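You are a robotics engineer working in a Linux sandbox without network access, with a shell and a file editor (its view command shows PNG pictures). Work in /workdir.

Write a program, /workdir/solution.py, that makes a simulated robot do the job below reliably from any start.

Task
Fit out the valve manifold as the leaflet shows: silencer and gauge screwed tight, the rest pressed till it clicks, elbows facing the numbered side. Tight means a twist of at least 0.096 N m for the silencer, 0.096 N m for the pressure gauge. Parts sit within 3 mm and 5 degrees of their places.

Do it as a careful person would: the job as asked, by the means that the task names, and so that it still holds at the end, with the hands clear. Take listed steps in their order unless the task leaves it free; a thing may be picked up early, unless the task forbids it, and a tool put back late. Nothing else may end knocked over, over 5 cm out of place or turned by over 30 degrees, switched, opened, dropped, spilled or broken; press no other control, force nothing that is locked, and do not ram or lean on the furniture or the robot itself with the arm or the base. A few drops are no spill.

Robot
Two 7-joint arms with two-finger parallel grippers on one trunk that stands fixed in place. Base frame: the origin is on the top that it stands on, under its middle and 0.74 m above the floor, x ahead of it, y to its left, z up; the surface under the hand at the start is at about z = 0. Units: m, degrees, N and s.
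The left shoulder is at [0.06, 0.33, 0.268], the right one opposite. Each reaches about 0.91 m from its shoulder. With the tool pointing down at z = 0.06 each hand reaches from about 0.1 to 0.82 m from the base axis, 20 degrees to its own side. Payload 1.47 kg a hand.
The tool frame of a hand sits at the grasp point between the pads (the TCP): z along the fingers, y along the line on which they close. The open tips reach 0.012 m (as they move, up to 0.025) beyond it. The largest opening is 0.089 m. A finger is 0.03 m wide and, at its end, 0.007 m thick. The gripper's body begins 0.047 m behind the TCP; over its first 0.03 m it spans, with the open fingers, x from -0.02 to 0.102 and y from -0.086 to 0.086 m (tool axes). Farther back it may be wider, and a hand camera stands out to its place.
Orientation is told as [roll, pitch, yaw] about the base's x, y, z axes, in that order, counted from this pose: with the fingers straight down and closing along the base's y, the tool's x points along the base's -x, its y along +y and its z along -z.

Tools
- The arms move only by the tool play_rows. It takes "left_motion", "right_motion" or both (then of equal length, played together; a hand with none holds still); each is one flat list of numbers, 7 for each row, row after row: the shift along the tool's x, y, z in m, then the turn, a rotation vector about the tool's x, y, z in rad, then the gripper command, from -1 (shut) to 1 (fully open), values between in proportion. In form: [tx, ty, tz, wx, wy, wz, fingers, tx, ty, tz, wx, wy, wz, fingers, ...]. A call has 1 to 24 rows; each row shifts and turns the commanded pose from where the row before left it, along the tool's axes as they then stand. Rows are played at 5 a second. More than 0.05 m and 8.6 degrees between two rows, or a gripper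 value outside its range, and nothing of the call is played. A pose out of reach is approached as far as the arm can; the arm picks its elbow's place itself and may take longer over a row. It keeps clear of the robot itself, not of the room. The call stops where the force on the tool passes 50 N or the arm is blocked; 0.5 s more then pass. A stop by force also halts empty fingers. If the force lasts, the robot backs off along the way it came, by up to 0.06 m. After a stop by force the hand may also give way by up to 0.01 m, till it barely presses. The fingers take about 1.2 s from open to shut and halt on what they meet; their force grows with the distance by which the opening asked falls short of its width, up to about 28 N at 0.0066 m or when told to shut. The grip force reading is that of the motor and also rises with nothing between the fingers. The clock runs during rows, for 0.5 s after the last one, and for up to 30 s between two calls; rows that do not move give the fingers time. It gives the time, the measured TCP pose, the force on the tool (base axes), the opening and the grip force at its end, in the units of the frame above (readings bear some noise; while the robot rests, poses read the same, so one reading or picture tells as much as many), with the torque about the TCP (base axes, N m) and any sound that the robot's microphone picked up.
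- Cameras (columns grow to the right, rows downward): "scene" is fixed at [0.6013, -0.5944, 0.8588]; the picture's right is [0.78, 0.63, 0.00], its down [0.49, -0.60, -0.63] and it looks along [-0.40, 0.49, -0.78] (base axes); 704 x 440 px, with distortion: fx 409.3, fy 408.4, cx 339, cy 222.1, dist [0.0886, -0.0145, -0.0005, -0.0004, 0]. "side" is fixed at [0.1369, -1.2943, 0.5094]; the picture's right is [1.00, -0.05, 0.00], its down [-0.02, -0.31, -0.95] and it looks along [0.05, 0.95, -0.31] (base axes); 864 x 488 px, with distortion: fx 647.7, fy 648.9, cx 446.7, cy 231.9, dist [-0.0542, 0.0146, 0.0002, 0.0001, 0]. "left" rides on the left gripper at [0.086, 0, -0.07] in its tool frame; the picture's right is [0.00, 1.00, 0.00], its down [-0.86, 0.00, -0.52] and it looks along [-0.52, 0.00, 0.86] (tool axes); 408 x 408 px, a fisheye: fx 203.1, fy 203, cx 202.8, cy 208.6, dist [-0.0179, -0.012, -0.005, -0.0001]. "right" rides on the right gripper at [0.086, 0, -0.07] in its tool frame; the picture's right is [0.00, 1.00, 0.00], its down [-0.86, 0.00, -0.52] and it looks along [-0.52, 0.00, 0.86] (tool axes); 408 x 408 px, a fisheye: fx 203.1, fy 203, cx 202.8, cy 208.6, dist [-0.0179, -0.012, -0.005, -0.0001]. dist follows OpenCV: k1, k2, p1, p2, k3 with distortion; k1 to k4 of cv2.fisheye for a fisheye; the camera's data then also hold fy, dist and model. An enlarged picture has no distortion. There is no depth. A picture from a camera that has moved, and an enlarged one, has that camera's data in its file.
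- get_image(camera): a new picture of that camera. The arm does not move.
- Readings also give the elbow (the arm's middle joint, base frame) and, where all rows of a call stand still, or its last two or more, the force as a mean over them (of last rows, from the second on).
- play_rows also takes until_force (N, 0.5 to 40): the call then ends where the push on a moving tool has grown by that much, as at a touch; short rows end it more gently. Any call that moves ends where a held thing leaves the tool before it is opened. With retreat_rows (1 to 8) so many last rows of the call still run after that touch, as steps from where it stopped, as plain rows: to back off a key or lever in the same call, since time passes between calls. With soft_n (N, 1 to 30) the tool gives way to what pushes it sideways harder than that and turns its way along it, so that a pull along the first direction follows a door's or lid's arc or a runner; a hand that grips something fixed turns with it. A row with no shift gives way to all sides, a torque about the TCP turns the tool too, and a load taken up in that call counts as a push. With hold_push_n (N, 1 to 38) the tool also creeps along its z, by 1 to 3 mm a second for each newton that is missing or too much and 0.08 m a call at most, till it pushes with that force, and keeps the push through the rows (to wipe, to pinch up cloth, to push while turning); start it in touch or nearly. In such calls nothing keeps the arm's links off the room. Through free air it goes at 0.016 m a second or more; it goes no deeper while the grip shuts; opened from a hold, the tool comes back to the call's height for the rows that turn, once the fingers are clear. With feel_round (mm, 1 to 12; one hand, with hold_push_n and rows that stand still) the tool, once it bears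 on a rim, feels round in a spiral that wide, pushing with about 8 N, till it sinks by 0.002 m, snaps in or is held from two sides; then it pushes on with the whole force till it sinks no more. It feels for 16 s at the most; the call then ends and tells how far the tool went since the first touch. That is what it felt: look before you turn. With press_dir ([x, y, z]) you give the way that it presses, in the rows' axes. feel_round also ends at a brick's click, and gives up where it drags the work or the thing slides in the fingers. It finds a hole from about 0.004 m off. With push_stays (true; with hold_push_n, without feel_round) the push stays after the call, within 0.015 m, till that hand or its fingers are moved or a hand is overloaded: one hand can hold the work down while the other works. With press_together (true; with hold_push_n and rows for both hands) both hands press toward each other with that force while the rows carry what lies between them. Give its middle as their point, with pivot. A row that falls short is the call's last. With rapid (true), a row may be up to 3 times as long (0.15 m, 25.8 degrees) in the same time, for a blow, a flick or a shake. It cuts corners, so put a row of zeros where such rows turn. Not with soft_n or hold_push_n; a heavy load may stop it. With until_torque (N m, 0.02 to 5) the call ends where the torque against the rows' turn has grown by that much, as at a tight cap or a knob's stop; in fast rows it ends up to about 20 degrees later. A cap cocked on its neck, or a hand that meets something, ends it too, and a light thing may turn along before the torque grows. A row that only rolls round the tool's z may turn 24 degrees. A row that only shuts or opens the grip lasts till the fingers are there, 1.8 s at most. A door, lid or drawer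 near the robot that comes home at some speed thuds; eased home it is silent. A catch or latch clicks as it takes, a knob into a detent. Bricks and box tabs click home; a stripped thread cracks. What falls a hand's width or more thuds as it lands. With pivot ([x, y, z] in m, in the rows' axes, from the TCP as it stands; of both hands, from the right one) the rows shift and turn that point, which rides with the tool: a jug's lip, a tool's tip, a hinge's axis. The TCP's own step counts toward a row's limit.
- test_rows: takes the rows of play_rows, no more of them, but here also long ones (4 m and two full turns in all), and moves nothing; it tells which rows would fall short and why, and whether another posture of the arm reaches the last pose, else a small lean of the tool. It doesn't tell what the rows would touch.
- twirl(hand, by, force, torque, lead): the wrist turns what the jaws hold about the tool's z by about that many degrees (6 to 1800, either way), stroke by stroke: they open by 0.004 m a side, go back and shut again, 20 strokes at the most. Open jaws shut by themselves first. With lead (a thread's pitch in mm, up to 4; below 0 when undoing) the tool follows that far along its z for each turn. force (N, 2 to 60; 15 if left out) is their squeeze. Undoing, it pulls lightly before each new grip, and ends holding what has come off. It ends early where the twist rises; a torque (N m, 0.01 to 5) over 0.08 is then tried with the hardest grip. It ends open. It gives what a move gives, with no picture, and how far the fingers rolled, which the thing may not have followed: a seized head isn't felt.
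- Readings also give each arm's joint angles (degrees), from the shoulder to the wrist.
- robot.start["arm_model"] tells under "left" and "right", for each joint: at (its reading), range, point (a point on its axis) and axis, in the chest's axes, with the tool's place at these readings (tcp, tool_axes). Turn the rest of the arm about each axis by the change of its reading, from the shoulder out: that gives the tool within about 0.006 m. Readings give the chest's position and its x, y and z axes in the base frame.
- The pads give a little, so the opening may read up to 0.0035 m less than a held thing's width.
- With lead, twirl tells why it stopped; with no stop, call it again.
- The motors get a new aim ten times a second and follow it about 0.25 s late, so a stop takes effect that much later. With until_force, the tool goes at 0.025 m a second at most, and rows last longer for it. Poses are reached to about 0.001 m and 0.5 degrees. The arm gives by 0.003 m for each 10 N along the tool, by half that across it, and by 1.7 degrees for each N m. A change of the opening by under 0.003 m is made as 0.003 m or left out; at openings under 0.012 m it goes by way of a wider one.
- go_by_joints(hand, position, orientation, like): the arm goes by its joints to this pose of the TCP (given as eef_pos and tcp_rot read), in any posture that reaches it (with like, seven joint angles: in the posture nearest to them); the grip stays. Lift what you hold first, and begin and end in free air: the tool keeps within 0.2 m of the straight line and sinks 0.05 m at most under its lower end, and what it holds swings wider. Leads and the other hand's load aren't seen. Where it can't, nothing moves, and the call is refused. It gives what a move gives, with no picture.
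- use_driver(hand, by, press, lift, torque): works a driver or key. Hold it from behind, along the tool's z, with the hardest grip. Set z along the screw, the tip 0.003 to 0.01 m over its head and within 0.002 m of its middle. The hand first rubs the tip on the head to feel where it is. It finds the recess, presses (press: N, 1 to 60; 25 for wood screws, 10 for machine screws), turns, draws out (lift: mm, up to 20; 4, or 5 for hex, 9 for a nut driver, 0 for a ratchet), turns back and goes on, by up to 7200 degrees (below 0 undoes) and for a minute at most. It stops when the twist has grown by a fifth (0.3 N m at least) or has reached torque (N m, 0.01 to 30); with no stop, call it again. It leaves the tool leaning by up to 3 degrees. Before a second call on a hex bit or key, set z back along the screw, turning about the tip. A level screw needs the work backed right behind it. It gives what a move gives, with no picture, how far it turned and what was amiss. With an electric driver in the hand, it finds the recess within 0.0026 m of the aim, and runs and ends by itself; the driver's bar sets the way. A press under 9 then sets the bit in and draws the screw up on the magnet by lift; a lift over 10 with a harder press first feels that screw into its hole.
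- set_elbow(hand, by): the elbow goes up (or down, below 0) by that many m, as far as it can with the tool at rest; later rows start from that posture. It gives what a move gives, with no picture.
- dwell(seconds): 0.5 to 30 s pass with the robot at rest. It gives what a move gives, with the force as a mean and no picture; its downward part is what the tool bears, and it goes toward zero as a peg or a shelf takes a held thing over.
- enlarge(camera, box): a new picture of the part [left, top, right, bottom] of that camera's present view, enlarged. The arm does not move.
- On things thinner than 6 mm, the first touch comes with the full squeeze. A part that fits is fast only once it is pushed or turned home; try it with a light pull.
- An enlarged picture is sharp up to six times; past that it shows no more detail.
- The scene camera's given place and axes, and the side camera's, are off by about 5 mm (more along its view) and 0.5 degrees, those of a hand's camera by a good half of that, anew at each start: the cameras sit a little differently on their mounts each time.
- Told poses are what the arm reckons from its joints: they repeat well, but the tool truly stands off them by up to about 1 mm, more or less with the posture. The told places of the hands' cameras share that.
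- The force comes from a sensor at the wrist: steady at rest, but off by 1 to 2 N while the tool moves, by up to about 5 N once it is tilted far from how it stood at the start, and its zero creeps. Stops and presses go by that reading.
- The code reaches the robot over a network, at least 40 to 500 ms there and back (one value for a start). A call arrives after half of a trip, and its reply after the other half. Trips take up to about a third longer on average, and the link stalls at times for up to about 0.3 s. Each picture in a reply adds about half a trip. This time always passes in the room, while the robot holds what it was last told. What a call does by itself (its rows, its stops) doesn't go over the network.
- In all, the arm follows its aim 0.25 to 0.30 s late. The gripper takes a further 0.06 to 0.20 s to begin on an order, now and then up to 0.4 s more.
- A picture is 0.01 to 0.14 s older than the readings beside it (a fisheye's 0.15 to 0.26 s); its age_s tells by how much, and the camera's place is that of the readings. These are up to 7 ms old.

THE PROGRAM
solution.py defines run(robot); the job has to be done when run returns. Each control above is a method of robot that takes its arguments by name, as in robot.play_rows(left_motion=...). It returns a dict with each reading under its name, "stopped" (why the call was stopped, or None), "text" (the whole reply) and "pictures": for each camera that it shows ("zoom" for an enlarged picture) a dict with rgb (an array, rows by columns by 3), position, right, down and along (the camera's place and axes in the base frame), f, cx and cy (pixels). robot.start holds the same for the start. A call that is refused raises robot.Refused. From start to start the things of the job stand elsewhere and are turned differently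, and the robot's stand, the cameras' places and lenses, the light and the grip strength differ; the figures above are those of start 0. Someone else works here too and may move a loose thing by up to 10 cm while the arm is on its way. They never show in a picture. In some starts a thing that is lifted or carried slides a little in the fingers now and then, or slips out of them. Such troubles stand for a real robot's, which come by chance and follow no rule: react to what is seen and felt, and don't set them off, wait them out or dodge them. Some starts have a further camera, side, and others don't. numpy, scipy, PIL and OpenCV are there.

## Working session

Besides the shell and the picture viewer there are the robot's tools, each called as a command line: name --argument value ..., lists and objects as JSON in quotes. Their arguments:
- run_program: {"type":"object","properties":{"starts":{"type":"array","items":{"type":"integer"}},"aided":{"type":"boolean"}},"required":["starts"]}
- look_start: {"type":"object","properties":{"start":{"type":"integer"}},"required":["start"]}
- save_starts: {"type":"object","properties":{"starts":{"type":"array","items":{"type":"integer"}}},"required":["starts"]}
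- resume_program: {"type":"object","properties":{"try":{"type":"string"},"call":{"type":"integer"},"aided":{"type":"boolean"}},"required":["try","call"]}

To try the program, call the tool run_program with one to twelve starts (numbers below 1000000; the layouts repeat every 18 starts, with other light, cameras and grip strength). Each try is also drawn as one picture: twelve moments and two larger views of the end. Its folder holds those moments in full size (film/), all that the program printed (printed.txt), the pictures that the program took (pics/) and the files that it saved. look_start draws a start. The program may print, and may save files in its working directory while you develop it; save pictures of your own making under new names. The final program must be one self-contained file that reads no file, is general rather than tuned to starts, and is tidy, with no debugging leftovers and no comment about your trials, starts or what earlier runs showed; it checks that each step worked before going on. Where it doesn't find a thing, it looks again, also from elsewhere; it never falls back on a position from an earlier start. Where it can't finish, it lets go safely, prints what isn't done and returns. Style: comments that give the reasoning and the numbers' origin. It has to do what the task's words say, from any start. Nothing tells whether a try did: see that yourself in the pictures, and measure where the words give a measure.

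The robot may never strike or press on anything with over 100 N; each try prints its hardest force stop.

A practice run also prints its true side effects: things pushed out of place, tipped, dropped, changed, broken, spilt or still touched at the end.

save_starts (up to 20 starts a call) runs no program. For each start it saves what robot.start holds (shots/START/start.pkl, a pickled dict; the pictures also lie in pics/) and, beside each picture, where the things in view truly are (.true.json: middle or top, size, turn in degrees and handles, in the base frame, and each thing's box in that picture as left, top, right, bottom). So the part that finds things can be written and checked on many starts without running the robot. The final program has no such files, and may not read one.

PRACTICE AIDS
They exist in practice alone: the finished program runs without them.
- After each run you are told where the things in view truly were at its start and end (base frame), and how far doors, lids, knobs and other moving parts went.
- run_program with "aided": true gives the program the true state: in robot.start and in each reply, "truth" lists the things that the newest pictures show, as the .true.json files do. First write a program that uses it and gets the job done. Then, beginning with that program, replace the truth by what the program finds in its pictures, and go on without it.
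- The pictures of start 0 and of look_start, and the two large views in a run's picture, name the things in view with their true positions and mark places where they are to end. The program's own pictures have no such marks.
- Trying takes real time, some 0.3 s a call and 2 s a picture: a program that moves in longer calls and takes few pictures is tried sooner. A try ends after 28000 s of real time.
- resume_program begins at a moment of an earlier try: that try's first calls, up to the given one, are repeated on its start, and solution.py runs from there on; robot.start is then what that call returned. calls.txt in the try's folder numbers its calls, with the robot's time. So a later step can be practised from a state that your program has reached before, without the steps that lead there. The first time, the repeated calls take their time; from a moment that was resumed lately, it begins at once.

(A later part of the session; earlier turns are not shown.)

View /tmp/a.png

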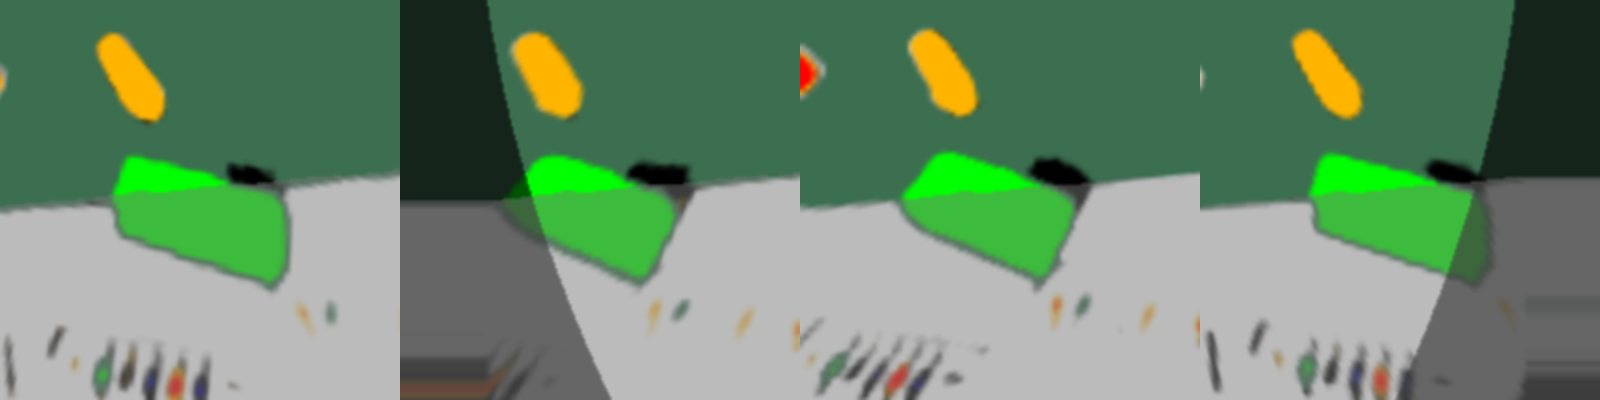

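```bash
cd /workdir/dev; ls; cat build.sh; wc -l p[0-9]*.py
```

```text
RESUME
ax.py
base.py
base2.py
build.sh
cam.py
drop.py
dt.py
e1.py
e10.py
e11.py
e12.py
e13.py
e14.py
e15.py
e2.py
e3.py
e4.py
e5.py
e6.py
e7.py
e8.py
e9.py
kin0.py
lib.py
log.py
mont.py
ortho.py
p0_head.py
p1_shape.py
p2_view.py
p3_eye.py
p4_parts.py
p5_arm.py
p6_world.py
p7_find.py
p8_plan.py
p9_job.py
shapefit.py
sub.py
t_ba.py
t_ba2.py
t_c.py
t_cache.py
t_col.py
t_fin.py
t_fin2.py
t_fin3.py
t_find.py
t_held.py
t_lk.py
t_mc.py
t_np.py
t_np2.py
t_parts.py
t_re.py
t_reach.py
t_slip.py
t_sv.py
tx.py
#!/bin/bash
# usage: build.sh [extra dev files]
cd /workdir/dev
cat p[0-9]*.py > ../solution.py
for f in "$@"; do printf '\n\n' >> ../solution.py; cat $f >> ../solution.py; done
python3 -c "import ast;ast.parse(open('/workdir/solution.py').read())" && wc -l ../solution.py
   79 p0_head.py
   34 p1_shape.py
  195 p2_view.py
   35 p3_eye.py
  146 p4_parts.py
  160 p5_arm.py
  166 p6_world.py
  163 p7_find.py
  292 p8_plan.py
  395 p9_job.py
 1665 total
```

```bash
cd /workdir/dev; cat p0_head.py p4_parts.py p5_arm.py
```

```text
"""Fit out the valve manifold as its leaflet shows."""
import functools
import itertools
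import math

import cv2
import numpy as np
from scipy.spatial import ConvexHull
from scipy.spatial.distance import cdist
from scipy.spatial.transform import Rotation

MM = 0.001
X, Y, Z = np.eye(3)
HANDS = ("left", "right")
SIDE = {"left": 1, "right": -1}
OTHER = {"left": "right", "right": "left"}


# ---------------------------------------------------------------- poses

def unit(v):
    return np.asarray(v, float) / np.linalg.norm(v)


def pose(R=None, p=(0, 0, 0)):
    T = np.eye(4)
    T[:3, :3] = np.eye(3) if R is None else R
    T[:3, 3] = p
    return T


def shift(x=0.0, y=0.0, z=0.0):
    return pose(p=(x, y, z))


def turn(axis, degrees):
    return pose(cv2.Rodrigues(unit(axis) * math.radians(degrees))[0])


def twist(v):
    """Pose from a shift (m) and a rotation vector (rad)."""
    return pose(cv2.Rodrigues(np.array(v[3:6], float))[0], v[:3])


def inv(T):
    return pose(T[:3, :3].T, -T[:3, :3].T @ T[:3, 3])


def apply(T, points):
    return np.asarray(points) @ T[:3, :3].T + T[:3, 3]


def rotvec(T):
    return Rotation.from_matrix(T[:3, :3]).as_rotvec()


def angle(T):
    return math.degrees(np.linalg.norm(rotvec(T)))


def frame(z, x, p=(0, 0, 0)):
    """Pose with that z axis and with its x axis as near to x as can be."""
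    z = unit(z)
    x = unit(x - z * np.dot(x, z))
    return pose(np.stack([x, np.cross(z, x), z], 1), p)


def moved(T, by):
    """T shifted along the base's axes."""
    return pose(T[:3, :3], T[:3, 3] + by)


DOWN = np.diag([-1.0, 1.0, -1.0])  # the tool's axes at roll = pitch = yaw = 0


def tool_pose(position, rpy):
    return pose(Rotation.from_euler("xyz", rpy, degrees=True).as_matrix() @ DOWN, position)


# ---------------------------------------------------------------- the gripper

WIDEST = 0.0888


def tips(width):
    """How far the fingertips reach beyond the TCP: they ride on links 55 mm long."""
    return math.sqrt(0.055 ** 2 - (width / 2 - 0.0089) ** 2) - 0.030


def hand_outline(width):
    """What a camera sees of a gripper: the pads, the fingers and the edge of its body."""
    def slab(side, half, inner, outer, end, radius):
        arc = [(half - radius + radius * math.cos(a), end - radius + radius * math.sin(a))
               for a in np.radians([0, 30, 60, 90])] + [(half, -37)]
        return Solid(DARK, [(s * x, side * (width / 2 / MM + y), tips(width) / MM + z)
                            for x, z in arc for s in (-1, 1) for y in (inner, outer)])

    return [slab(side, *size) for side in (-1, 1)
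            for size in ((14.6, -0.2, 1.8, -0.95, 2.7), (16, 1.3, 6.2, 0, 3.9), (16, 1.3, 7.4, -9.2, 0.5))] \
        + [box(LIGHT, (5, 24.7), (-24, 24), (-76, -46.5))]


def hand_boxes(width):
    """Boxes (mm, tool frame) that hold the fingers, and those that hold the rest of the hand."""
    w, t = width / 2 / MM, tips(width) / MM
    fingers = [((-16, 16), sorted((side * w, side * (w + thick))), (t - top, t - bottom))
               for side in (-1, 1) for thick, bottom, top in ((6.5, 0, 9), (13, 9, 25), (21, 25, 45))]
    links = 53 + 0.8 * w
    return fingers, [((-20, 20), (-links, links), (-77, t - 45)),
                     ((-28, 28), (-52, 52), (-77, -46)),
                     ((-38, 38), (-52, 52), (-150, -77)),
                     ((20, 102), (-22, 22), (-90, -54)),    # the camera on its stalk
                     ((-56, -30), (-25, 25), (-120, -78)),  # the connector
                     ((-48, 48), (-48, 48), (-280, -150))]  # the wrist


def hand_solids(width):
    return [box(DARK, *sides) for sides in sum(hand_boxes(width), [])]


@functools.lru_cache(maxsize=None)
def hand_cloud(millimetres, margin):
    """Points all over the hand at that opening, with the fingers widened by the margin (mm)."""
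    def skin(sides, grow, spacing):
        axes = [np.linspace(a - g, b + g, int((b - a + 2 * g) / spacing) + 2) for (a, b), g in zip(sides, grow)]
        grid = np.stack(np.meshgrid(*axes), -1).reshape(-1, 3)
        return grid[((grid == grid.min(0)) | (grid == grid.max(0))).sum(1) >= 1]

    fingers, rest = hand_boxes(millimetres * MM)
    return np.vstack([skin(sides, (margin, margin, 0), 5) for sides in fingers]
                     + [skin(sides, [margin + 3] * 3, 20) for sides in rest]) * MM


# ---------------------------------------------------------------- the parts

class Kind:
    """A sort of part. Its frame: z up and x toward the back as it is fitted, origin underneath.

    rests: the directions in that frame that can point down, the usual ones first.
    give: where along z the hand holds it that picks it off its side, and its width across x there.
    take: x and z of the fingertips of the hand that fits it, and its width across y there.
    """

    def __init__(self, name, solids, rests, give, take, round_=False, thread=False):
        self.name, self.solids, self.rests = name, solids, [unit(rest) for rest in rests]
        self.give, self.take = np.array(give) * MM, np.array(take) * MM
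        self.round, self.thread = round_, thread
        self.points = np.vstack([solid.points for solid in solids])
        self.middle = (self.points.min(0) + self.points.max(0)) / 2
        # Its main colours, and a third of the least area (mm2) that these cover in any view.
        bulk = max(solids, key=lambda solid: ConvexHull(solid.points).volume)
        self.colours = [solid.colour for solid in solids if solid is bulk or solid.mark]
        self.least = np.prod(np.sort(np.ptp(bulk.points, axis=0) / MM)[:2]) / 3

    def skin(self):
        """Points all over its surface, about 2 mm apart."""
        points = [self.points]
        for solid in self.solids:
            for a, b, c in solid.points[ConvexHull(solid.points).simplices]:
                count = int(max(map(np.linalg.norm, (b - a, c - a, c - b))) / (2 * MM)) + 1
                points.append([a + ((b - a) * i + (c - a) * j) / count
                               for i in range(count + 1) for j in range(count + 1 - i)])
        points = np.vstack(points)
        return points[np.unique(np.rint(points / (1.5 * MM)), axis=0, return_index=True)[1]]

    def resting(self, down, yaw, at):
        """Its pose with that direction down and its middle over a point of the ground."""
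        T = turn(Z, yaw) @ inv(frame(-down, X if abs(down[0]) < 0.9 else Z))
        return moved(T, at - apply(T, self.middle) * (1, 1, 0) + Z * (self.points @ down).max())


def valve(name, colour):
    return Kind(name, [box(colour, (-36, 36), (-10, 10), (0, 28)), box(DARK, (9.2, 35.8), (-9.7, 9.7), (28, 46))],
                [Y, -Y, -Z, (-18, 0, 45), X, -X], give=(13, 72), take=(-12, 9, 20))


def block(xs, ys, top):
    return [box(STEEL, xs, ys, (-32, top)), box(LIGHT, xs, ys, (top, top + 0.01), mark=True)]


# All sizes are in mm, measured on close-ups from the hands' cameras.
BLUE_VALVE, RED_VALVE, GREEN_VALVE = valve("blue valve", BLUE), valve("red valve", RED), valve("green valve", GREEN)
PLATE = Kind("blanking plate",
             [box(DARK, (-36, 36), (-10, 10), (0, 18)), box(LIGHT, (24, 31.3), (-7.2, 7.2), (18, 18.1), mark=True)],
             [-Z, Y, -Y, Z], give=(6, 72), take=(-14, 7, 20))
ELBOW = Kind("elbow",
             [lathe(STEEL, [(0, 6.6), (0.7, 7.6), (16, 7.6)]), lathe(DARK, [(16, 13.5), (40, 13.5), (42, 9.6)]),
              lathe(DARK, [(0, 12.6), (18, 12.6)], (0, 0, 33.6), -X),
              lathe(BLUE, [(18, 14.1), (22, 14.1)], (0, 0, 33.6), -X)],
             [Y, -Y], give=(-2, 8), take=(-4, 19.5, 13.5))
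STOPPER = Kind("stopper",
               [lathe(RED, [(0, 6.8), (0.6, 7.8), (16, 7.8)]),
                lathe(RED, [(16, 11.8), (17.5, 14.8), (32.5, 14.8), (34, 11.8)])],
               [Y, Z], give=(-2, 8), take=(0, 19.5, 14.8), round_=True)
SILENCER = Kind("silencer",
                [lathe(BRASS, [(0, 11), (1, 12.4), (8, 12.4)]), lathe(BRASS, [(8, 19.4), (16.3, 19.4)], sides=6),
                 lathe(BRASS, [(16.3, 16), (30, 16), (43.8, 11.9)])],
                [Y, -Z, Z], give=(1, 18.5), take=(0, 20, 16), round_=True, thread=True)
GAUGE = Kind("gauge",
             [lathe(BRASS, [(0, 11), (1, 12.4), (8, 12.4)]), lathe(BRASS, [(8, 16), (19, 16)]),
              lathe(DARK, [(19, 39.6), (39.3, 39.6)], sides=32), lathe(LIGHT, [(39.3, 36), (39.4, 36)], mark=True)],
             [-Z, (0, 0.8, -0.6), Y, Z], give=(29, 40), take=(0, 22, 40), round_=True, thread=True)

# The manifold's frame lies in the middle of its top, with the numbered side toward -x.
MANIFOLD_TOP = 0.032
STATION = {number: 45 * (3 - number) for number in range(1, 6)}  # y, from the left to the right
MANIFOLD = block((-60, 60), (-175, 175), 0) \
    + [box(DARK, (-14.8, 54.8), (y - 9.4, y + 9.4), (0, 0.3), mark=True) for y in STATION.values()] \
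    + [lathe(BRASS, [(0, 16), (7, 16)], (-45, y, 0)) for y in STATION.values()] \
    + [lathe(DARK, [(0, 13), (0.1, 13)], (0, y, 0), mark=True) for y in (-148, 148)]
PEGS = [lathe(STEEL, [(0, across), (6, across), (8.3, across - 3)], (x, y, 0), mark=True)
        for y in STATION.values() for x, across in ((-2, 10), (42, 6))]
FLANGES = [box(DARK, (-56, 56), sorted((175 * side, 194 * side)), (-32, -26)) for side in (-1, 1)] \
    + [lathe(DARK, [(-26, 9), (-22, 9)], (x, 185 * side, 0)) for side in (-1, 1) for x in (-40, 40)]
HOLDER = block((-26.5, 85), (-433, -233), -10)  # the block bolted down beside it

# The leaflet's steps in their order, each with the part's place (mm) in the manifold's frame.
STEPS = [(kind, (20, STATION[number], 0), f"at station {number}") for kind, number in
         ((BLUE_VALVE, 1), (RED_VALVE, 2), (BLUE_VALVE, 3), (GREEN_VALVE, 5), (PLATE, 4))] \
    + [(kind, (-45, STATION[number], -9), f"in port {number}") for kind, number in
       ((ELBOW, 1), (ELBOW, 2), (ELBOW, 3), (ELBOW, 5), (STOPPER, 4))] \
    + [(SILENCER, (0, -148, -8), "in the right-hand hole"), (GAUGE, (0, 148, -8), "in the left-hand hole")]


# ---------------------------------------------------------------- arms

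FOLDED = 172  # the elbow's angle beyond which it is near its stop at 181 degrees


class Trouble(Exception):
    """A step did not go as it should."""


class Stuck(Trouble):
    """A step cannot be done, and trying it again would not help."""


class Arm:
    """One arm's kinematics. Plans keep the third joint at 0, which is the elbow-up posture."""

    def __init__(self, start, hand):
        model = start["arm_model"][hand]
        chest = pose(np.array(start["chest axes"]).T, start["chest position"])
        self.at, self.range = np.array(model["at"]), np.array(model["range"])
        self.points = apply(chest, model["point"])
        self.axes = np.array(model["axis"]) @ chest[:3, :3].T
        self.tool = chest @ pose(Rotation.from_matrix(np.array(model["tool_axes"]).T).as_matrix(), model["tcp"])
        self.shoulder = self.points[0]

    def forward(self, joints):
        """The tool's pose, and a point and the axis of each joint."""
        T, points, axes = np.eye(4), [], []
        for point, axis, change in zip(self.points, self.axes, np.radians(joints - self.at)):
            points.append(apply(T, point))
            axes.append(T[:3, :3] @ axis)
            R = cv2.Rodrigues(axis * change)[0]
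            T = T @ pose(R, point - R @ point)
        return T @ self.tool, np.array(points), np.array(axes)

    def joints(self, T):
        """Joint angles for a tool pose by damped Newton steps, limits aside; None if too far."""
        wrist = apply(T, (0, 0, -0.25)) - self.shoulder
        q = np.array([self.axes[0, 2] * math.degrees(math.atan2(wrist[1], wrist[0])), 0, 0, 120, 0, 60, 0.0])
        now = self.forward(q)
        q[6] = math.degrees(now[2][6] @ rotvec(T @ inv(now[0])))
        free = [0, 1, 3, 4, 5, 6]
        for _ in range(30):
            now, points, axes = self.forward(q)
            error = np.r_[T[:3, 3] - now[:3, 3], 0.3 * rotvec(T @ inv(now))]
            if np.linalg.norm(error) < 2e-4:
                return (q + 180) % 360 - 180 + 360 * (np.arange(7) == 3) * (q > 180)
            J = np.vstack([np.cross(axes, now[:3, 3] - points).T, 0.3 * axes.T])[:, free]
            step = np.degrees(J.T @ np.linalg.solve(J @ J.T + 1e-4 * np.eye(6), error))
            q[free] += step * min(1, 30 / np.abs(step).max())
        return None

    def allows(self, joints, folded):
        """Whether each joint has some room left, the wrist's roll the most, and the elbow is still bent.

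        Where it has to, the arm gets 20 mm nearer to its own foot by swinging its folded elbow aside.
        """
        room = np.minimum(joints - self.range[:, 0], self.range[:, 1] - joints)
        return joints[3] > 35 and bool(np.all(room > (4, 4, 4, -2.5 if folded else 3, 4, 4, 15)))

    def spine(self, joints):
        """Points along the middle of the arm, from its foot to the gripper's body."""
        T, points, _ = self.forward(joints)
        knots = np.vstack([self.shoulder * (1, 1, 0), points[[0, 3, 5, 6]], apply(T, (0, 0, -0.09))])
        return np.concatenate([np.linspace(a, b, 5) for a, b in zip(knots, knots[1:])])


def straight(start, end, step=0.048, swing=8.3):
    """Poses from just after start to end, close enough to be one row each."""
    change = inv(start) @ end
    count = math.ceil(max(np.linalg.norm(change[:3, 3]) / step, angle(change) / swing, 1e-6))
    whole = np.r_[change[:3, 3], rotvec(change)]
    return [start @ twist(whole * k / count) for k in range(1, count + 1)]


def paced(poses):
    """As few of these closely spaced poses, after the first, as keep each step within a row."""
    path = poses[:1]
    for this, following in zip(poses, poses[1:]):
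        if len(straight(path[-1], following)) > 1:
            path += straight(path[-1], this)
    return path[1:] + straight(path[-1], poses[-1])


class Body:
    """The robot's controls in terms of poses, with the latest readings."""

    def __init__(self, robot):
        self.robot, self.state = robot, dict(robot.start)
        self.arms = {hand: Arm(robot.start, hand) for hand in HANDS}
        self.eyes = {hand: Eye(robot.start["pictures"][hand], self.tool(hand)) for hand in HANDS}
        self.asked = {hand: self.width(hand) for hand in HANDS}
        self.heard = ""

    def call(self, control, **arguments):
        try:
            reply = getattr(self.robot, control)(**arguments)
        except self.robot.Refused as refusal:
            raise Trouble(f"{control} was refused: {refusal}")
        self.state.update(reply)
        self.heard += str(reply.get("heard", ""))
        return reply

    def tool(self, hand):
        return tool_pose(self.state[hand + "_eef_pos"], self.state[hand + "_tcp_rot"])

    def width(self, hand):
        return self.state[hand + "_grip_width"]

    def joints(self, hand):
        return np.array(self.state[hand + "_joint angles"])

    def clicked(self):
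        """Whether a part has been heard to snap in, and not to pop out again."""
        return self.heard.rfind("snap") > self.heard.rfind("pop")

    def rows(self, hand, path):
        grip = float(np.clip(2 * self.asked[hand] / WIDEST - 1, -1, 1))
        steps = [inv(a) @ b for a, b in zip([self.tool(hand)] + path, path)]
        return [[*map(float, step[:3, 3]), *map(float, rotvec(step)), grip] for step in steps]

    def follow(self, paths, **options):
        """Play one path for each hand named. Returns why the motion was stopped, or None."""
        count = max(map(len, paths.values()))
        rows = {hand: self.rows(hand, path + path[-1:] * (count - len(path))) for hand, path in paths.items()}
        for first in range(0, count, 24):
            motions = {hand + "_motion": sum(own[first:first + 24], []) for hand, own in rows.items()}
            if self.call("play_rows", **motions, **options)["stopped"]:
                break
        return self.state["stopped"]

    def line(self, hand, T, step=0.048, **options):
        return self.follow({hand: straight(self.tool(hand), T, step)}, **options)

    def posture(self, hand, T, like):
        """Go by the joints to T, in the posture nearest to these angles."""
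        rpy = Rotation.from_matrix(T[:3, :3] @ DOWN).as_euler("xyz", degrees=True)
        self.call("go_by_joints", hand=hand, position=T[:3, 3].tolist(), orientation=rpy.tolist(), like=like.tolist())

    def grip(self, hand, width):
        self.asked[hand] = width
        self.follow({hand: [self.tool(hand)]})

    def picture(self, hand, box=None):
        """The hand camera's whole view, or the part in a box of its pixels, enlarged."""
        if box is None:
            picture = self.call("get_image", camera=hand)["pictures"][hand]
        else:
            picture = self.call("enlarge", camera=hand, box=[int(v) for v in box])["pictures"]["zoom"]
        return View(picture, self.tool(hand), self.eyes[hand])

    def close_up(self, hand, points):
        """An enlarged picture of the points, up to the six times that stay sharp."""
        eye = self.eyes[hand]
        uv = pixels(eye.lens, apply(inv(self.tool(hand) @ eye.mount), points))
        half = np.clip(np.ptp(uv, axis=0).max() / 2, eye.size / 12, eye.size / 3)
        middle = np.clip((uv.min(0) + uv.max(0)) / 2, half, eye.size - 1 - half)
        return self.picture(hand, np.r_[middle - half, middle + half])
```

```bash
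cd /workdir/dev; cat p6_world.py p7_find.py
```

```text
# ---------------------------------------------------------------- the bench

class Thing:
    """A part with its pose, the way that it rests and how well the pictures bore it out."""

    def __init__(self, kind, T, down=-Z, score=1.0):
        self.kind, self.pose, self.down, self.score = kind, T, down, score

    @property
    def middle(self):
        return apply(self.pose, self.kind.middle)

    @property
    def points(self):
        return apply(self.pose, self.kind.skin)

    def overlaps(self, other):
        """Whether a third of one of the two lies within 4 mm of the other."""
        if np.linalg.norm(self.middle - other.middle) > 0.08:
            return False
        near = cdist(self.points[::5, :2], other.points[::5, :2]) < 4 * MM
        return max(near.any(0).mean(), near.any(1).mean()) > 1 / 3


class Heights:
    """The height of whatever stands on the table, for each square millimetre."""

    CORNER, SHAPE = np.array([-200, -1000]), (1100, 2000)
    BRACKET = box(DARK, (-120, 80), (-28, 28), (90, 122))  # on the robot's foot, with free air under it

    def __init__(self, z=None):
        self.z = np.zeros(self.SHAPE, np.float32) if z is None else z.copy()

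    def cells(self, points):
        ij = np.rint(np.asarray(points)[..., :2] / MM).astype(int) - self.CORNER
        return tuple(np.moveaxis(np.clip(ij, 0, np.array(self.SHAPE) - 1), -1, 0))

    def at(self, points):
        return self.z[self.cells(points)]

    def add(self, solids, T):
        for solid in solids:
            i, j = self.cells(apply(T, solid.points))
            grid = np.mgrid[i.min():i.max() + 1, j.min():j.max() + 1].reshape(2, -1)
            ground = np.c_[(grid.T + self.CORNER) * MM, np.zeros(grid.shape[1])]
            sky = apply(inv(T), ground.mean(0) + 100 * Z)  # so far up that its rays are all but plumb
            enter, leave = solid.crossing(sky, apply(inv(T), ground) - sky)
            self.z[tuple(grid)] = np.maximum(self.z[tuple(grid)], np.where(enter < leave, 100 * (1 - enter), 0))
        return self

    def fits(self, T, points):
        """Whether points of a frame at T all stay above what stands there."""
        points = apply(T, points)
        return bool(np.all(points[:, 2] >= self.at(points))) and self.BRACKET.distance(points).min() > 5 * MM


class Bench:
    """What stands where."""

    def __init__(self, shoulders):
        self.manifold, self.loose, self.fitted = None, [], []
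        # The robot itself: a foot and a leaning pole in the middle, and the arms' columns.
        self.robot = [lathe(STEEL, [(0, 104), (122, 104)]), box(DARK, (-120, 15), (-20, 20), (0, 500))] \
            + [lathe(STEEL, profile, (x / MM, y / MM, 0)) for x, y, _ in shoulders
               for profile in ([(0, 128), (14, 128)], [(0, 100), (400, 100)])]
        self.fixed = Heights().add(self.robot, np.eye(4))
        self.top = None  # the cells of the table where a part can lie

    def place(self, millimetres):
        return self.manifold @ shift(*np.array(millimetres) * MM)

    def seat(self, kind):
        """The place that the next part of this kind is to have."""
        return next(self.place(place) for other, place, _ in STEPS[len(self.fitted):] if other is kind)

    def missing(self):
        """The kinds of the parts that are still to be fitted."""
        return list(dict.fromkeys(kind for kind, _, _ in STEPS[len(self.fitted):]))

    def standing(self):
        """The manifold and all on it, as (solids, pose)."""
        return [(FLANGES + HOLDER + MANIFOLD + PEGS, self.manifold)] \
            + [(thing.kind.solids, thing.pose) for thing in self.fitted]

    def heights(self, *without):
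        heights = Heights(self.fixed.z)
        for thing in self.fitted + self.loose:
            if thing not in without:
                heights.add(thing.kind.solids, thing.pose)
        return heights

    def enter(self, thing):
        """Add a loose part. Two that overlap are the same seen twice, and the better sight counts."""
        same = [other for other in self.loose if thing.overlaps(other)]
        if thing.score > max([0.1] + [other.score for other in same]):
            self.loose = [other for other in self.loose if other not in same] + [thing]


class Chart:
    """A picture's colour classes redrawn on the table's plane, a pixel to the millimetre."""

    def __init__(self, view, width):
        self.view, self.lens = view, view.camera[:3, 3]
        # Beyond 55 degrees from the plumb line things hide one another and grow too coarse.
        around = np.mgrid[-1:1:150j, -1:1:150j].reshape(2, -1).T
        around = around[np.hypot(*around.T) < 1] * 1.43 * self.lens[2] + self.lens[:2]
        around = around[view.inside(view.pixels(np.c_[around, np.zeros(len(around))]))] / MM
        self.corner = np.floor(around.min(0)).astype(int)
        size = np.ceil(np.ptp(around, axis=0) / 4).astype(int)
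        ground = self.ground(np.moveaxis(np.mgrid[:4 * size[0], :4 * size[1]], 0, -1))
        uv = view.pixels(ground)
        classes = view.classes(view.smooth)
        self.classes = np.concatenate([view.sample(uv, classes[..., k:k + 4].copy()) for k in (0, 4)], -1)
        origin = view.eye.mount[:3, 3]
        rays = apply(inv(view.tool), ground[2::4, 2::4].reshape(-1, 3)) - origin
        hidden = np.zeros(len(rays), bool)
        for solid in hand_solids(width):
            enter, leave = solid.crossing(origin, rays)
            hidden |= (enter < leave) & (enter > 0.05 * MM / self.lens[2]) & (solid.distance(origin[None]) > 0.01)
        hidden = cv2.dilate(hidden.reshape(size).astype(np.uint8), np.ones((3, 3))).repeat(4, 0).repeat(4, 1)
        self.seen = view.inside(uv) & (hidden == 0) \
            & (np.linalg.norm(ground - self.lens, axis=-1) < 1.74 * self.lens[2])

    def ground(self, ij, z=0.0):
        """The points at height z that these pixels show."""
        points = np.concatenate([(ij + self.corner) * MM, np.zeros(np.shape(ij)[:-1] + (1,))], -1)
        return points + (self.lens - points) * z / self.lens[2]

    def pixels(self, points):
        rays = points - self.lens
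        return (self.lens[:2] - rays[..., :2] * self.lens[2] / np.minimum(rays[..., 2:], -0.02)) / MM - self.corner

    def shows(self, thing):
        ij = np.rint(self.pixels(thing.points)).astype(int)
        return bool(np.all((ij >= 0) & (ij < self.seen.shape))) and self.seen[tuple(ij.T)].mean() > 0.9

    def paint(self, image, solids, T, corner=(0, 0)):
        """Draw the solids' classes, the far ones first and the marks that face the camera last."""
        lens = apply(inv(T), self.lens)
        for solid in sorted(solids, key=lambda s: (s.mark, 0 if s.mark else -np.linalg.norm(s.middle - lens))):
            if not solid.mark or lens[2] > solid.middle[2]:
                ji = (self.pixels(apply(T, solid.points)) - corner)[:, ::-1]
                cv2.fillConvexPoly(image, cv2.convexHull(np.rint(ji * 8).astype(np.int32)), solid.colour, shift=3)
        return image


def reframe(image, corner, new_corner, new_shape):
    """An image of the table, cut or padded to another window."""
    return cv2.warpAffine(image.astype(np.float32), np.c_[np.eye(2), (corner - new_corner)[::-1]], new_shape[::-1])


def halved(image):
    high, wide = image.shape[0] // 2, image.shape[1] // 2
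    return cv2.resize(image[:2 * high, :2 * wide].astype(np.float32), (wide, high), interpolation=cv2.INTER_AREA)


def grown(mask, by):
    """A mask widened by so many pixels."""
    return cv2.distanceTransform((~mask).astype(np.uint8), cv2.DIST_L2, 5) <= by


def opened(mask, across):
    """What is left of a mask where a disc that wide (px) fits into it."""
    return grown(~grown(~mask, across / 2), across / 2 + 1)


# ---------------------------------------------------------------- finding things

def refit(solids, T, about, views, sigma, reaches, screens=()):
    """The pose near T that fits the pictures best, and the share of the outlines found.

    sigma: how far it may be off along and round the axes of the frame `about` (mm, degrees).
    """
    def place(x):
        return about @ twist(x) @ inv(about) @ T

    x, share = fit([(view, solids, lambda x, C=inv(view.camera): C @ place(x),
                     [(others, inv(view.camera) @ S) for others, S in screens]) for view in views],
                   np.r_[np.array(sigma[:3]) * MM, np.radians(sigma[3:])], reaches)
    return place(x), share


def refit_held(solids, T, pinch, axis, view, sigma, screens):
    """Refit a held part; where that goes badly, also as if it had slid down or swung between the pads."""
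    best = (T, 0.0)
    for swing, slide in itertools.product((0, 8, -8, 16, -16, 25, -25), (0, 5 * MM)):
        if best[1] < 0.65:
            found, guessed = pinch @ turn(axis, swing) @ inv(pinch) @ moved(T, -slide * Z), bool(swing or slide)
            for _ in range(3 if guessed else 1):  # a repeated fit forgets its guess
                found, share = refit(solids, found, pinch, [view], sigma, (16, 10, 6, 3, 2), screens)
            best = max(best, (found, share - 0.08 * guessed), key=lambda result: result[1])
    return best


def find_manifold(charts):
    """The manifold's pose from its light top with five dark gaskets, or None."""
    found = []
    for chart in charts:
        contrast = halved(chart.seen * (chart.classes[..., LIGHT] - chart.classes[..., DARK]))
        contrast = cv2.copyMakeBorder(contrast, *[60] * 4, cv2.BORDER_CONSTANT)
        for yaw in range(-20, 21, 4):
            T = shift(*chart.lens[:2], MANIFOLD_TOP) @ turn(Z, yaw)
            middle = chart.pixels(T[:3, 3])
            drawn = chart.paint(np.zeros((280, 440), np.uint8), MANIFOLD[1:], T, middle - (140, 220))[::2, ::2]
            pattern = (drawn == LIGHT) - 4.0 * (drawn == DARK) - 0.5 * (drawn == MAT)
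            match = cv2.matchTemplate(contrast, pattern.astype(np.float32), cv2.TM_CCORR)
            at = 2 * (np.array(np.unravel_index(match.argmax(), match.shape)) + (70, 110) - 60)
            found.append((match.max(), pose(T[:3, :3], chart.ground(at, MANIFOLD_TOP))))
    T = max(found, key=lambda f: f[0])[1]
    T, share = refit(MANIFOLD[1:], T, T, [chart.view for chart in charts],
                     (10, 10, 0.5, 0.1, 0.1, 3), (8, 5, 3, 2))
    return T if share > 0.5 else None


def lay_out(bench, charts):
    """Enter the manifold, the extent of the mat and the large things on it: leaflet, bin and carton.

    Each of those is taken to rise from its near edge as the leaflet does, at 60 degrees and to 0.27 m.
    """
    bench.fixed.add(*bench.standing()[0])
    mat = np.max([reframe(chart.seen * chart.classes[..., MAT], chart.corner, Heights.CORNER, Heights.SHAPE)
                  for chart in charts], 0)
    mat = opened(mat > 0.5, 25)  # the leaflet's green print is narrower
    _, labels, stats, _ = cv2.connectedComponentsWithStats(mat.astype(np.uint8))
    table = np.zeros(Heights.SHAPE, np.uint8)
    outline = cv2.findNonZero((labels == 1 + stats[1:, 4].argmax()).astype(np.uint8))
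    cv2.fillConvexPoly(table, cv2.convexHull(outline), 1)
    large = opened(~mat & ~grown(bench.fixed.z > 0, 25), 90)  # wider than a few parts side by side
    large[:bench.fixed.cells(bench.place((100, 0, 0))[:3, 3])[0]] = False
    large = grown(large, 20) & ~mat & (table > 0)  # the disc had rounded the corners
    rise = np.minimum(0.015 + 1.73 * MM * np.cumsum(large, 0), 0.27)
    bench.fixed.z = np.maximum(bench.fixed.z, (np.cumsum(large, 0) > 0) * rise).astype(np.float32)
    bench.top = (table > 0) & ~grown(np.cumsum(large, 0) > 0, 4)


def best_matches(chart, gain, window, kind, down, at):
    """The pose with that side down that accounts for most of a window of the chart, and the best reversed one.

    Each comes after the total that it accounts for.
    """
    colours = sorted({solid.colour for solid in kind.solids})
    gain = halved(gain[window][..., colours])
    matches = []
    for yaw in [0] if kind.round and abs(down[2]) == 1 else range(0, 360, 12):
        T = kind.resting(down, yaw, at)
        outline = chart.pixels(apply(T, kind.points))
        corner = np.floor(outline.min(0))
        drawn = chart.paint(np.zeros(np.ceil(outline.max(0) - corner).astype(int) + 2, np.uint8),
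                            kind.solids, T, corner)
        pattern = halved(drawn[..., None] == colours)
        if np.any(np.greater(pattern.shape, gain.shape)):
            continue
        match = 4 * cv2.matchTemplate(gain, pattern, cv2.TM_CCORR)
        found = 2 * np.array(np.unravel_index(match.argmax(), match.shape)) + [w.start for w in window]
        level = apply(T, kind.middle)[2]
        by = chart.ground(found, level) - chart.ground(corner, level)
        matches.append((match.max(), Thing(kind, moved(T, by), down)))
    matches.sort(key=lambda match: -match[0])
    return matches[:1] + [match for match in matches if angle(inv(match[1].pose) @ matches[0][1].pose) > 120][:1]


def borne_out(chart, bench, expected, total, thing):
    """Fit a matched part's outline to the picture and give it its score. Returns the share found."""
    drawn = chart.paint(np.zeros_like(expected), thing.kind.solids, thing.pose)
    # What lies before steel, or before a ground of its own colour, could not have added to the total.
    telling = np.count_nonzero((drawn > 0) & (drawn != expected) & (expected != STEEL))
    thing.score, share = min(total / max(telling, 0.4 * np.count_nonzero(drawn), 1), 1), 0
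    if thing.score > 0.35:
        scale = chart.view.data["f"] * MM / np.linalg.norm(thing.middle - chart.lens)  # pixels per mm
        thing.pose, share = refit(thing.kind.solids, thing.pose, shift(*thing.middle), [chart.view],
                                  (4, 4, 0.3, 1, 1, 10), np.maximum(scale * np.array([4, 2, 1, 0.5]), 2),
                                  bench.standing()[:1])
    thing.score *= share
    return share


def find_parts(chart, bench):
    """Enter the loose parts that a chart shows, but for those already well known.

    Wherever it differs from the bare bench, the part is put that explains most of the
    difference, and so on until nothing is left. Then each outline is fitted to the picture.
    """
    expected = np.zeros(chart.seen.shape, np.uint8)
    for solids, T in bench.standing():
        chart.paint(expected, solids, T)
    known = chart.paint(np.zeros_like(expected), bench.robot + [Heights.BRACKET], np.eye(4))
    for thing in bench.loose:
        if thing.score > 0.5:
            chart.paint(known, thing.kind.solids, thing.pose)
    usable = chart.seen & (reframe(bench.top, Heights.CORNER, chart.corner, chart.seen.shape) > 0) \
        & ~grown(known > 0, 5) \
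        & ~opened((chart.classes[..., MAT] < 0.5) & ~grown(expected > 0, 4) & chart.seen, 80)  # an arm in view
    explained = np.take_along_axis(chart.classes, expected[..., None], -1)
    # Blur eats into a part's edges, so a pixel that fails to match counts less than one that does.
    gain = (chart.classes - explained) * usable[..., None]
    gain[gain < 0] *= 0.6
    left = opened(usable & (explained[..., 0] < 0.5), 5)
    while True:
        count, labels, stats, middles = cv2.connectedComponentsWithStats(left.astype(np.uint8))
        label = 1 + stats[1:, 4].argmax() if count > 1 else 0
        if not label or stats[label, 4] < 120:
            return
        blob = labels == label
        j, i, wide, high = stats[label, :4]
        window = np.s_[max(i - 35, 0):i + high + 35, max(j - 35, 0):j + wide + 35]
        at = chart.ground(middles[label, ::-1], 0.01) * (1, 1, 0)
        for level in (0.022, MANIFOLD_TOP):  # a part that fell may lie on the holder or the manifold
            above = chart.ground(middles[label, ::-1], level + 0.007)
            if abs(bench.fixed.at(above) - level) < 0.009:
                at = above * (1, 1, 0) + level * Z
        area = chart.classes[blob].sum(0)
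        matches = []
        for kind in bench.missing():
            for rank, down in enumerate(kind.rests if area[kind.colours].sum() > kind.least else []):
                matches += [(total * (1 - 0.02 * rank), thing)  # where two fit alike, the usual rest wins
                            for total, thing in best_matches(chart, gain, window, kind, down, at)]
        matches.sort(key=lambda match: -match[0])
        if not matches or matches[0][0] < 80:
            left &= ~blob
            continue
        # Between poses that cover nearly the same patch, the outlines decide.
        _, thing = max([(total, thing) for total, thing in matches[:5] if total > 0.85 * matches[0][0]],
                       key=lambda match: match[0] * (0.3 + borne_out(chart, bench, expected, *match)))
        taken = grown(chart.paint(np.zeros_like(expected), thing.kind.solids, thing.pose) > 0, 2)
        left &= ~(taken if (taken & blob).any() else blob)
        gain[taken] = np.minimum(gain[taken], 0)
        bench.enter(thing)
```

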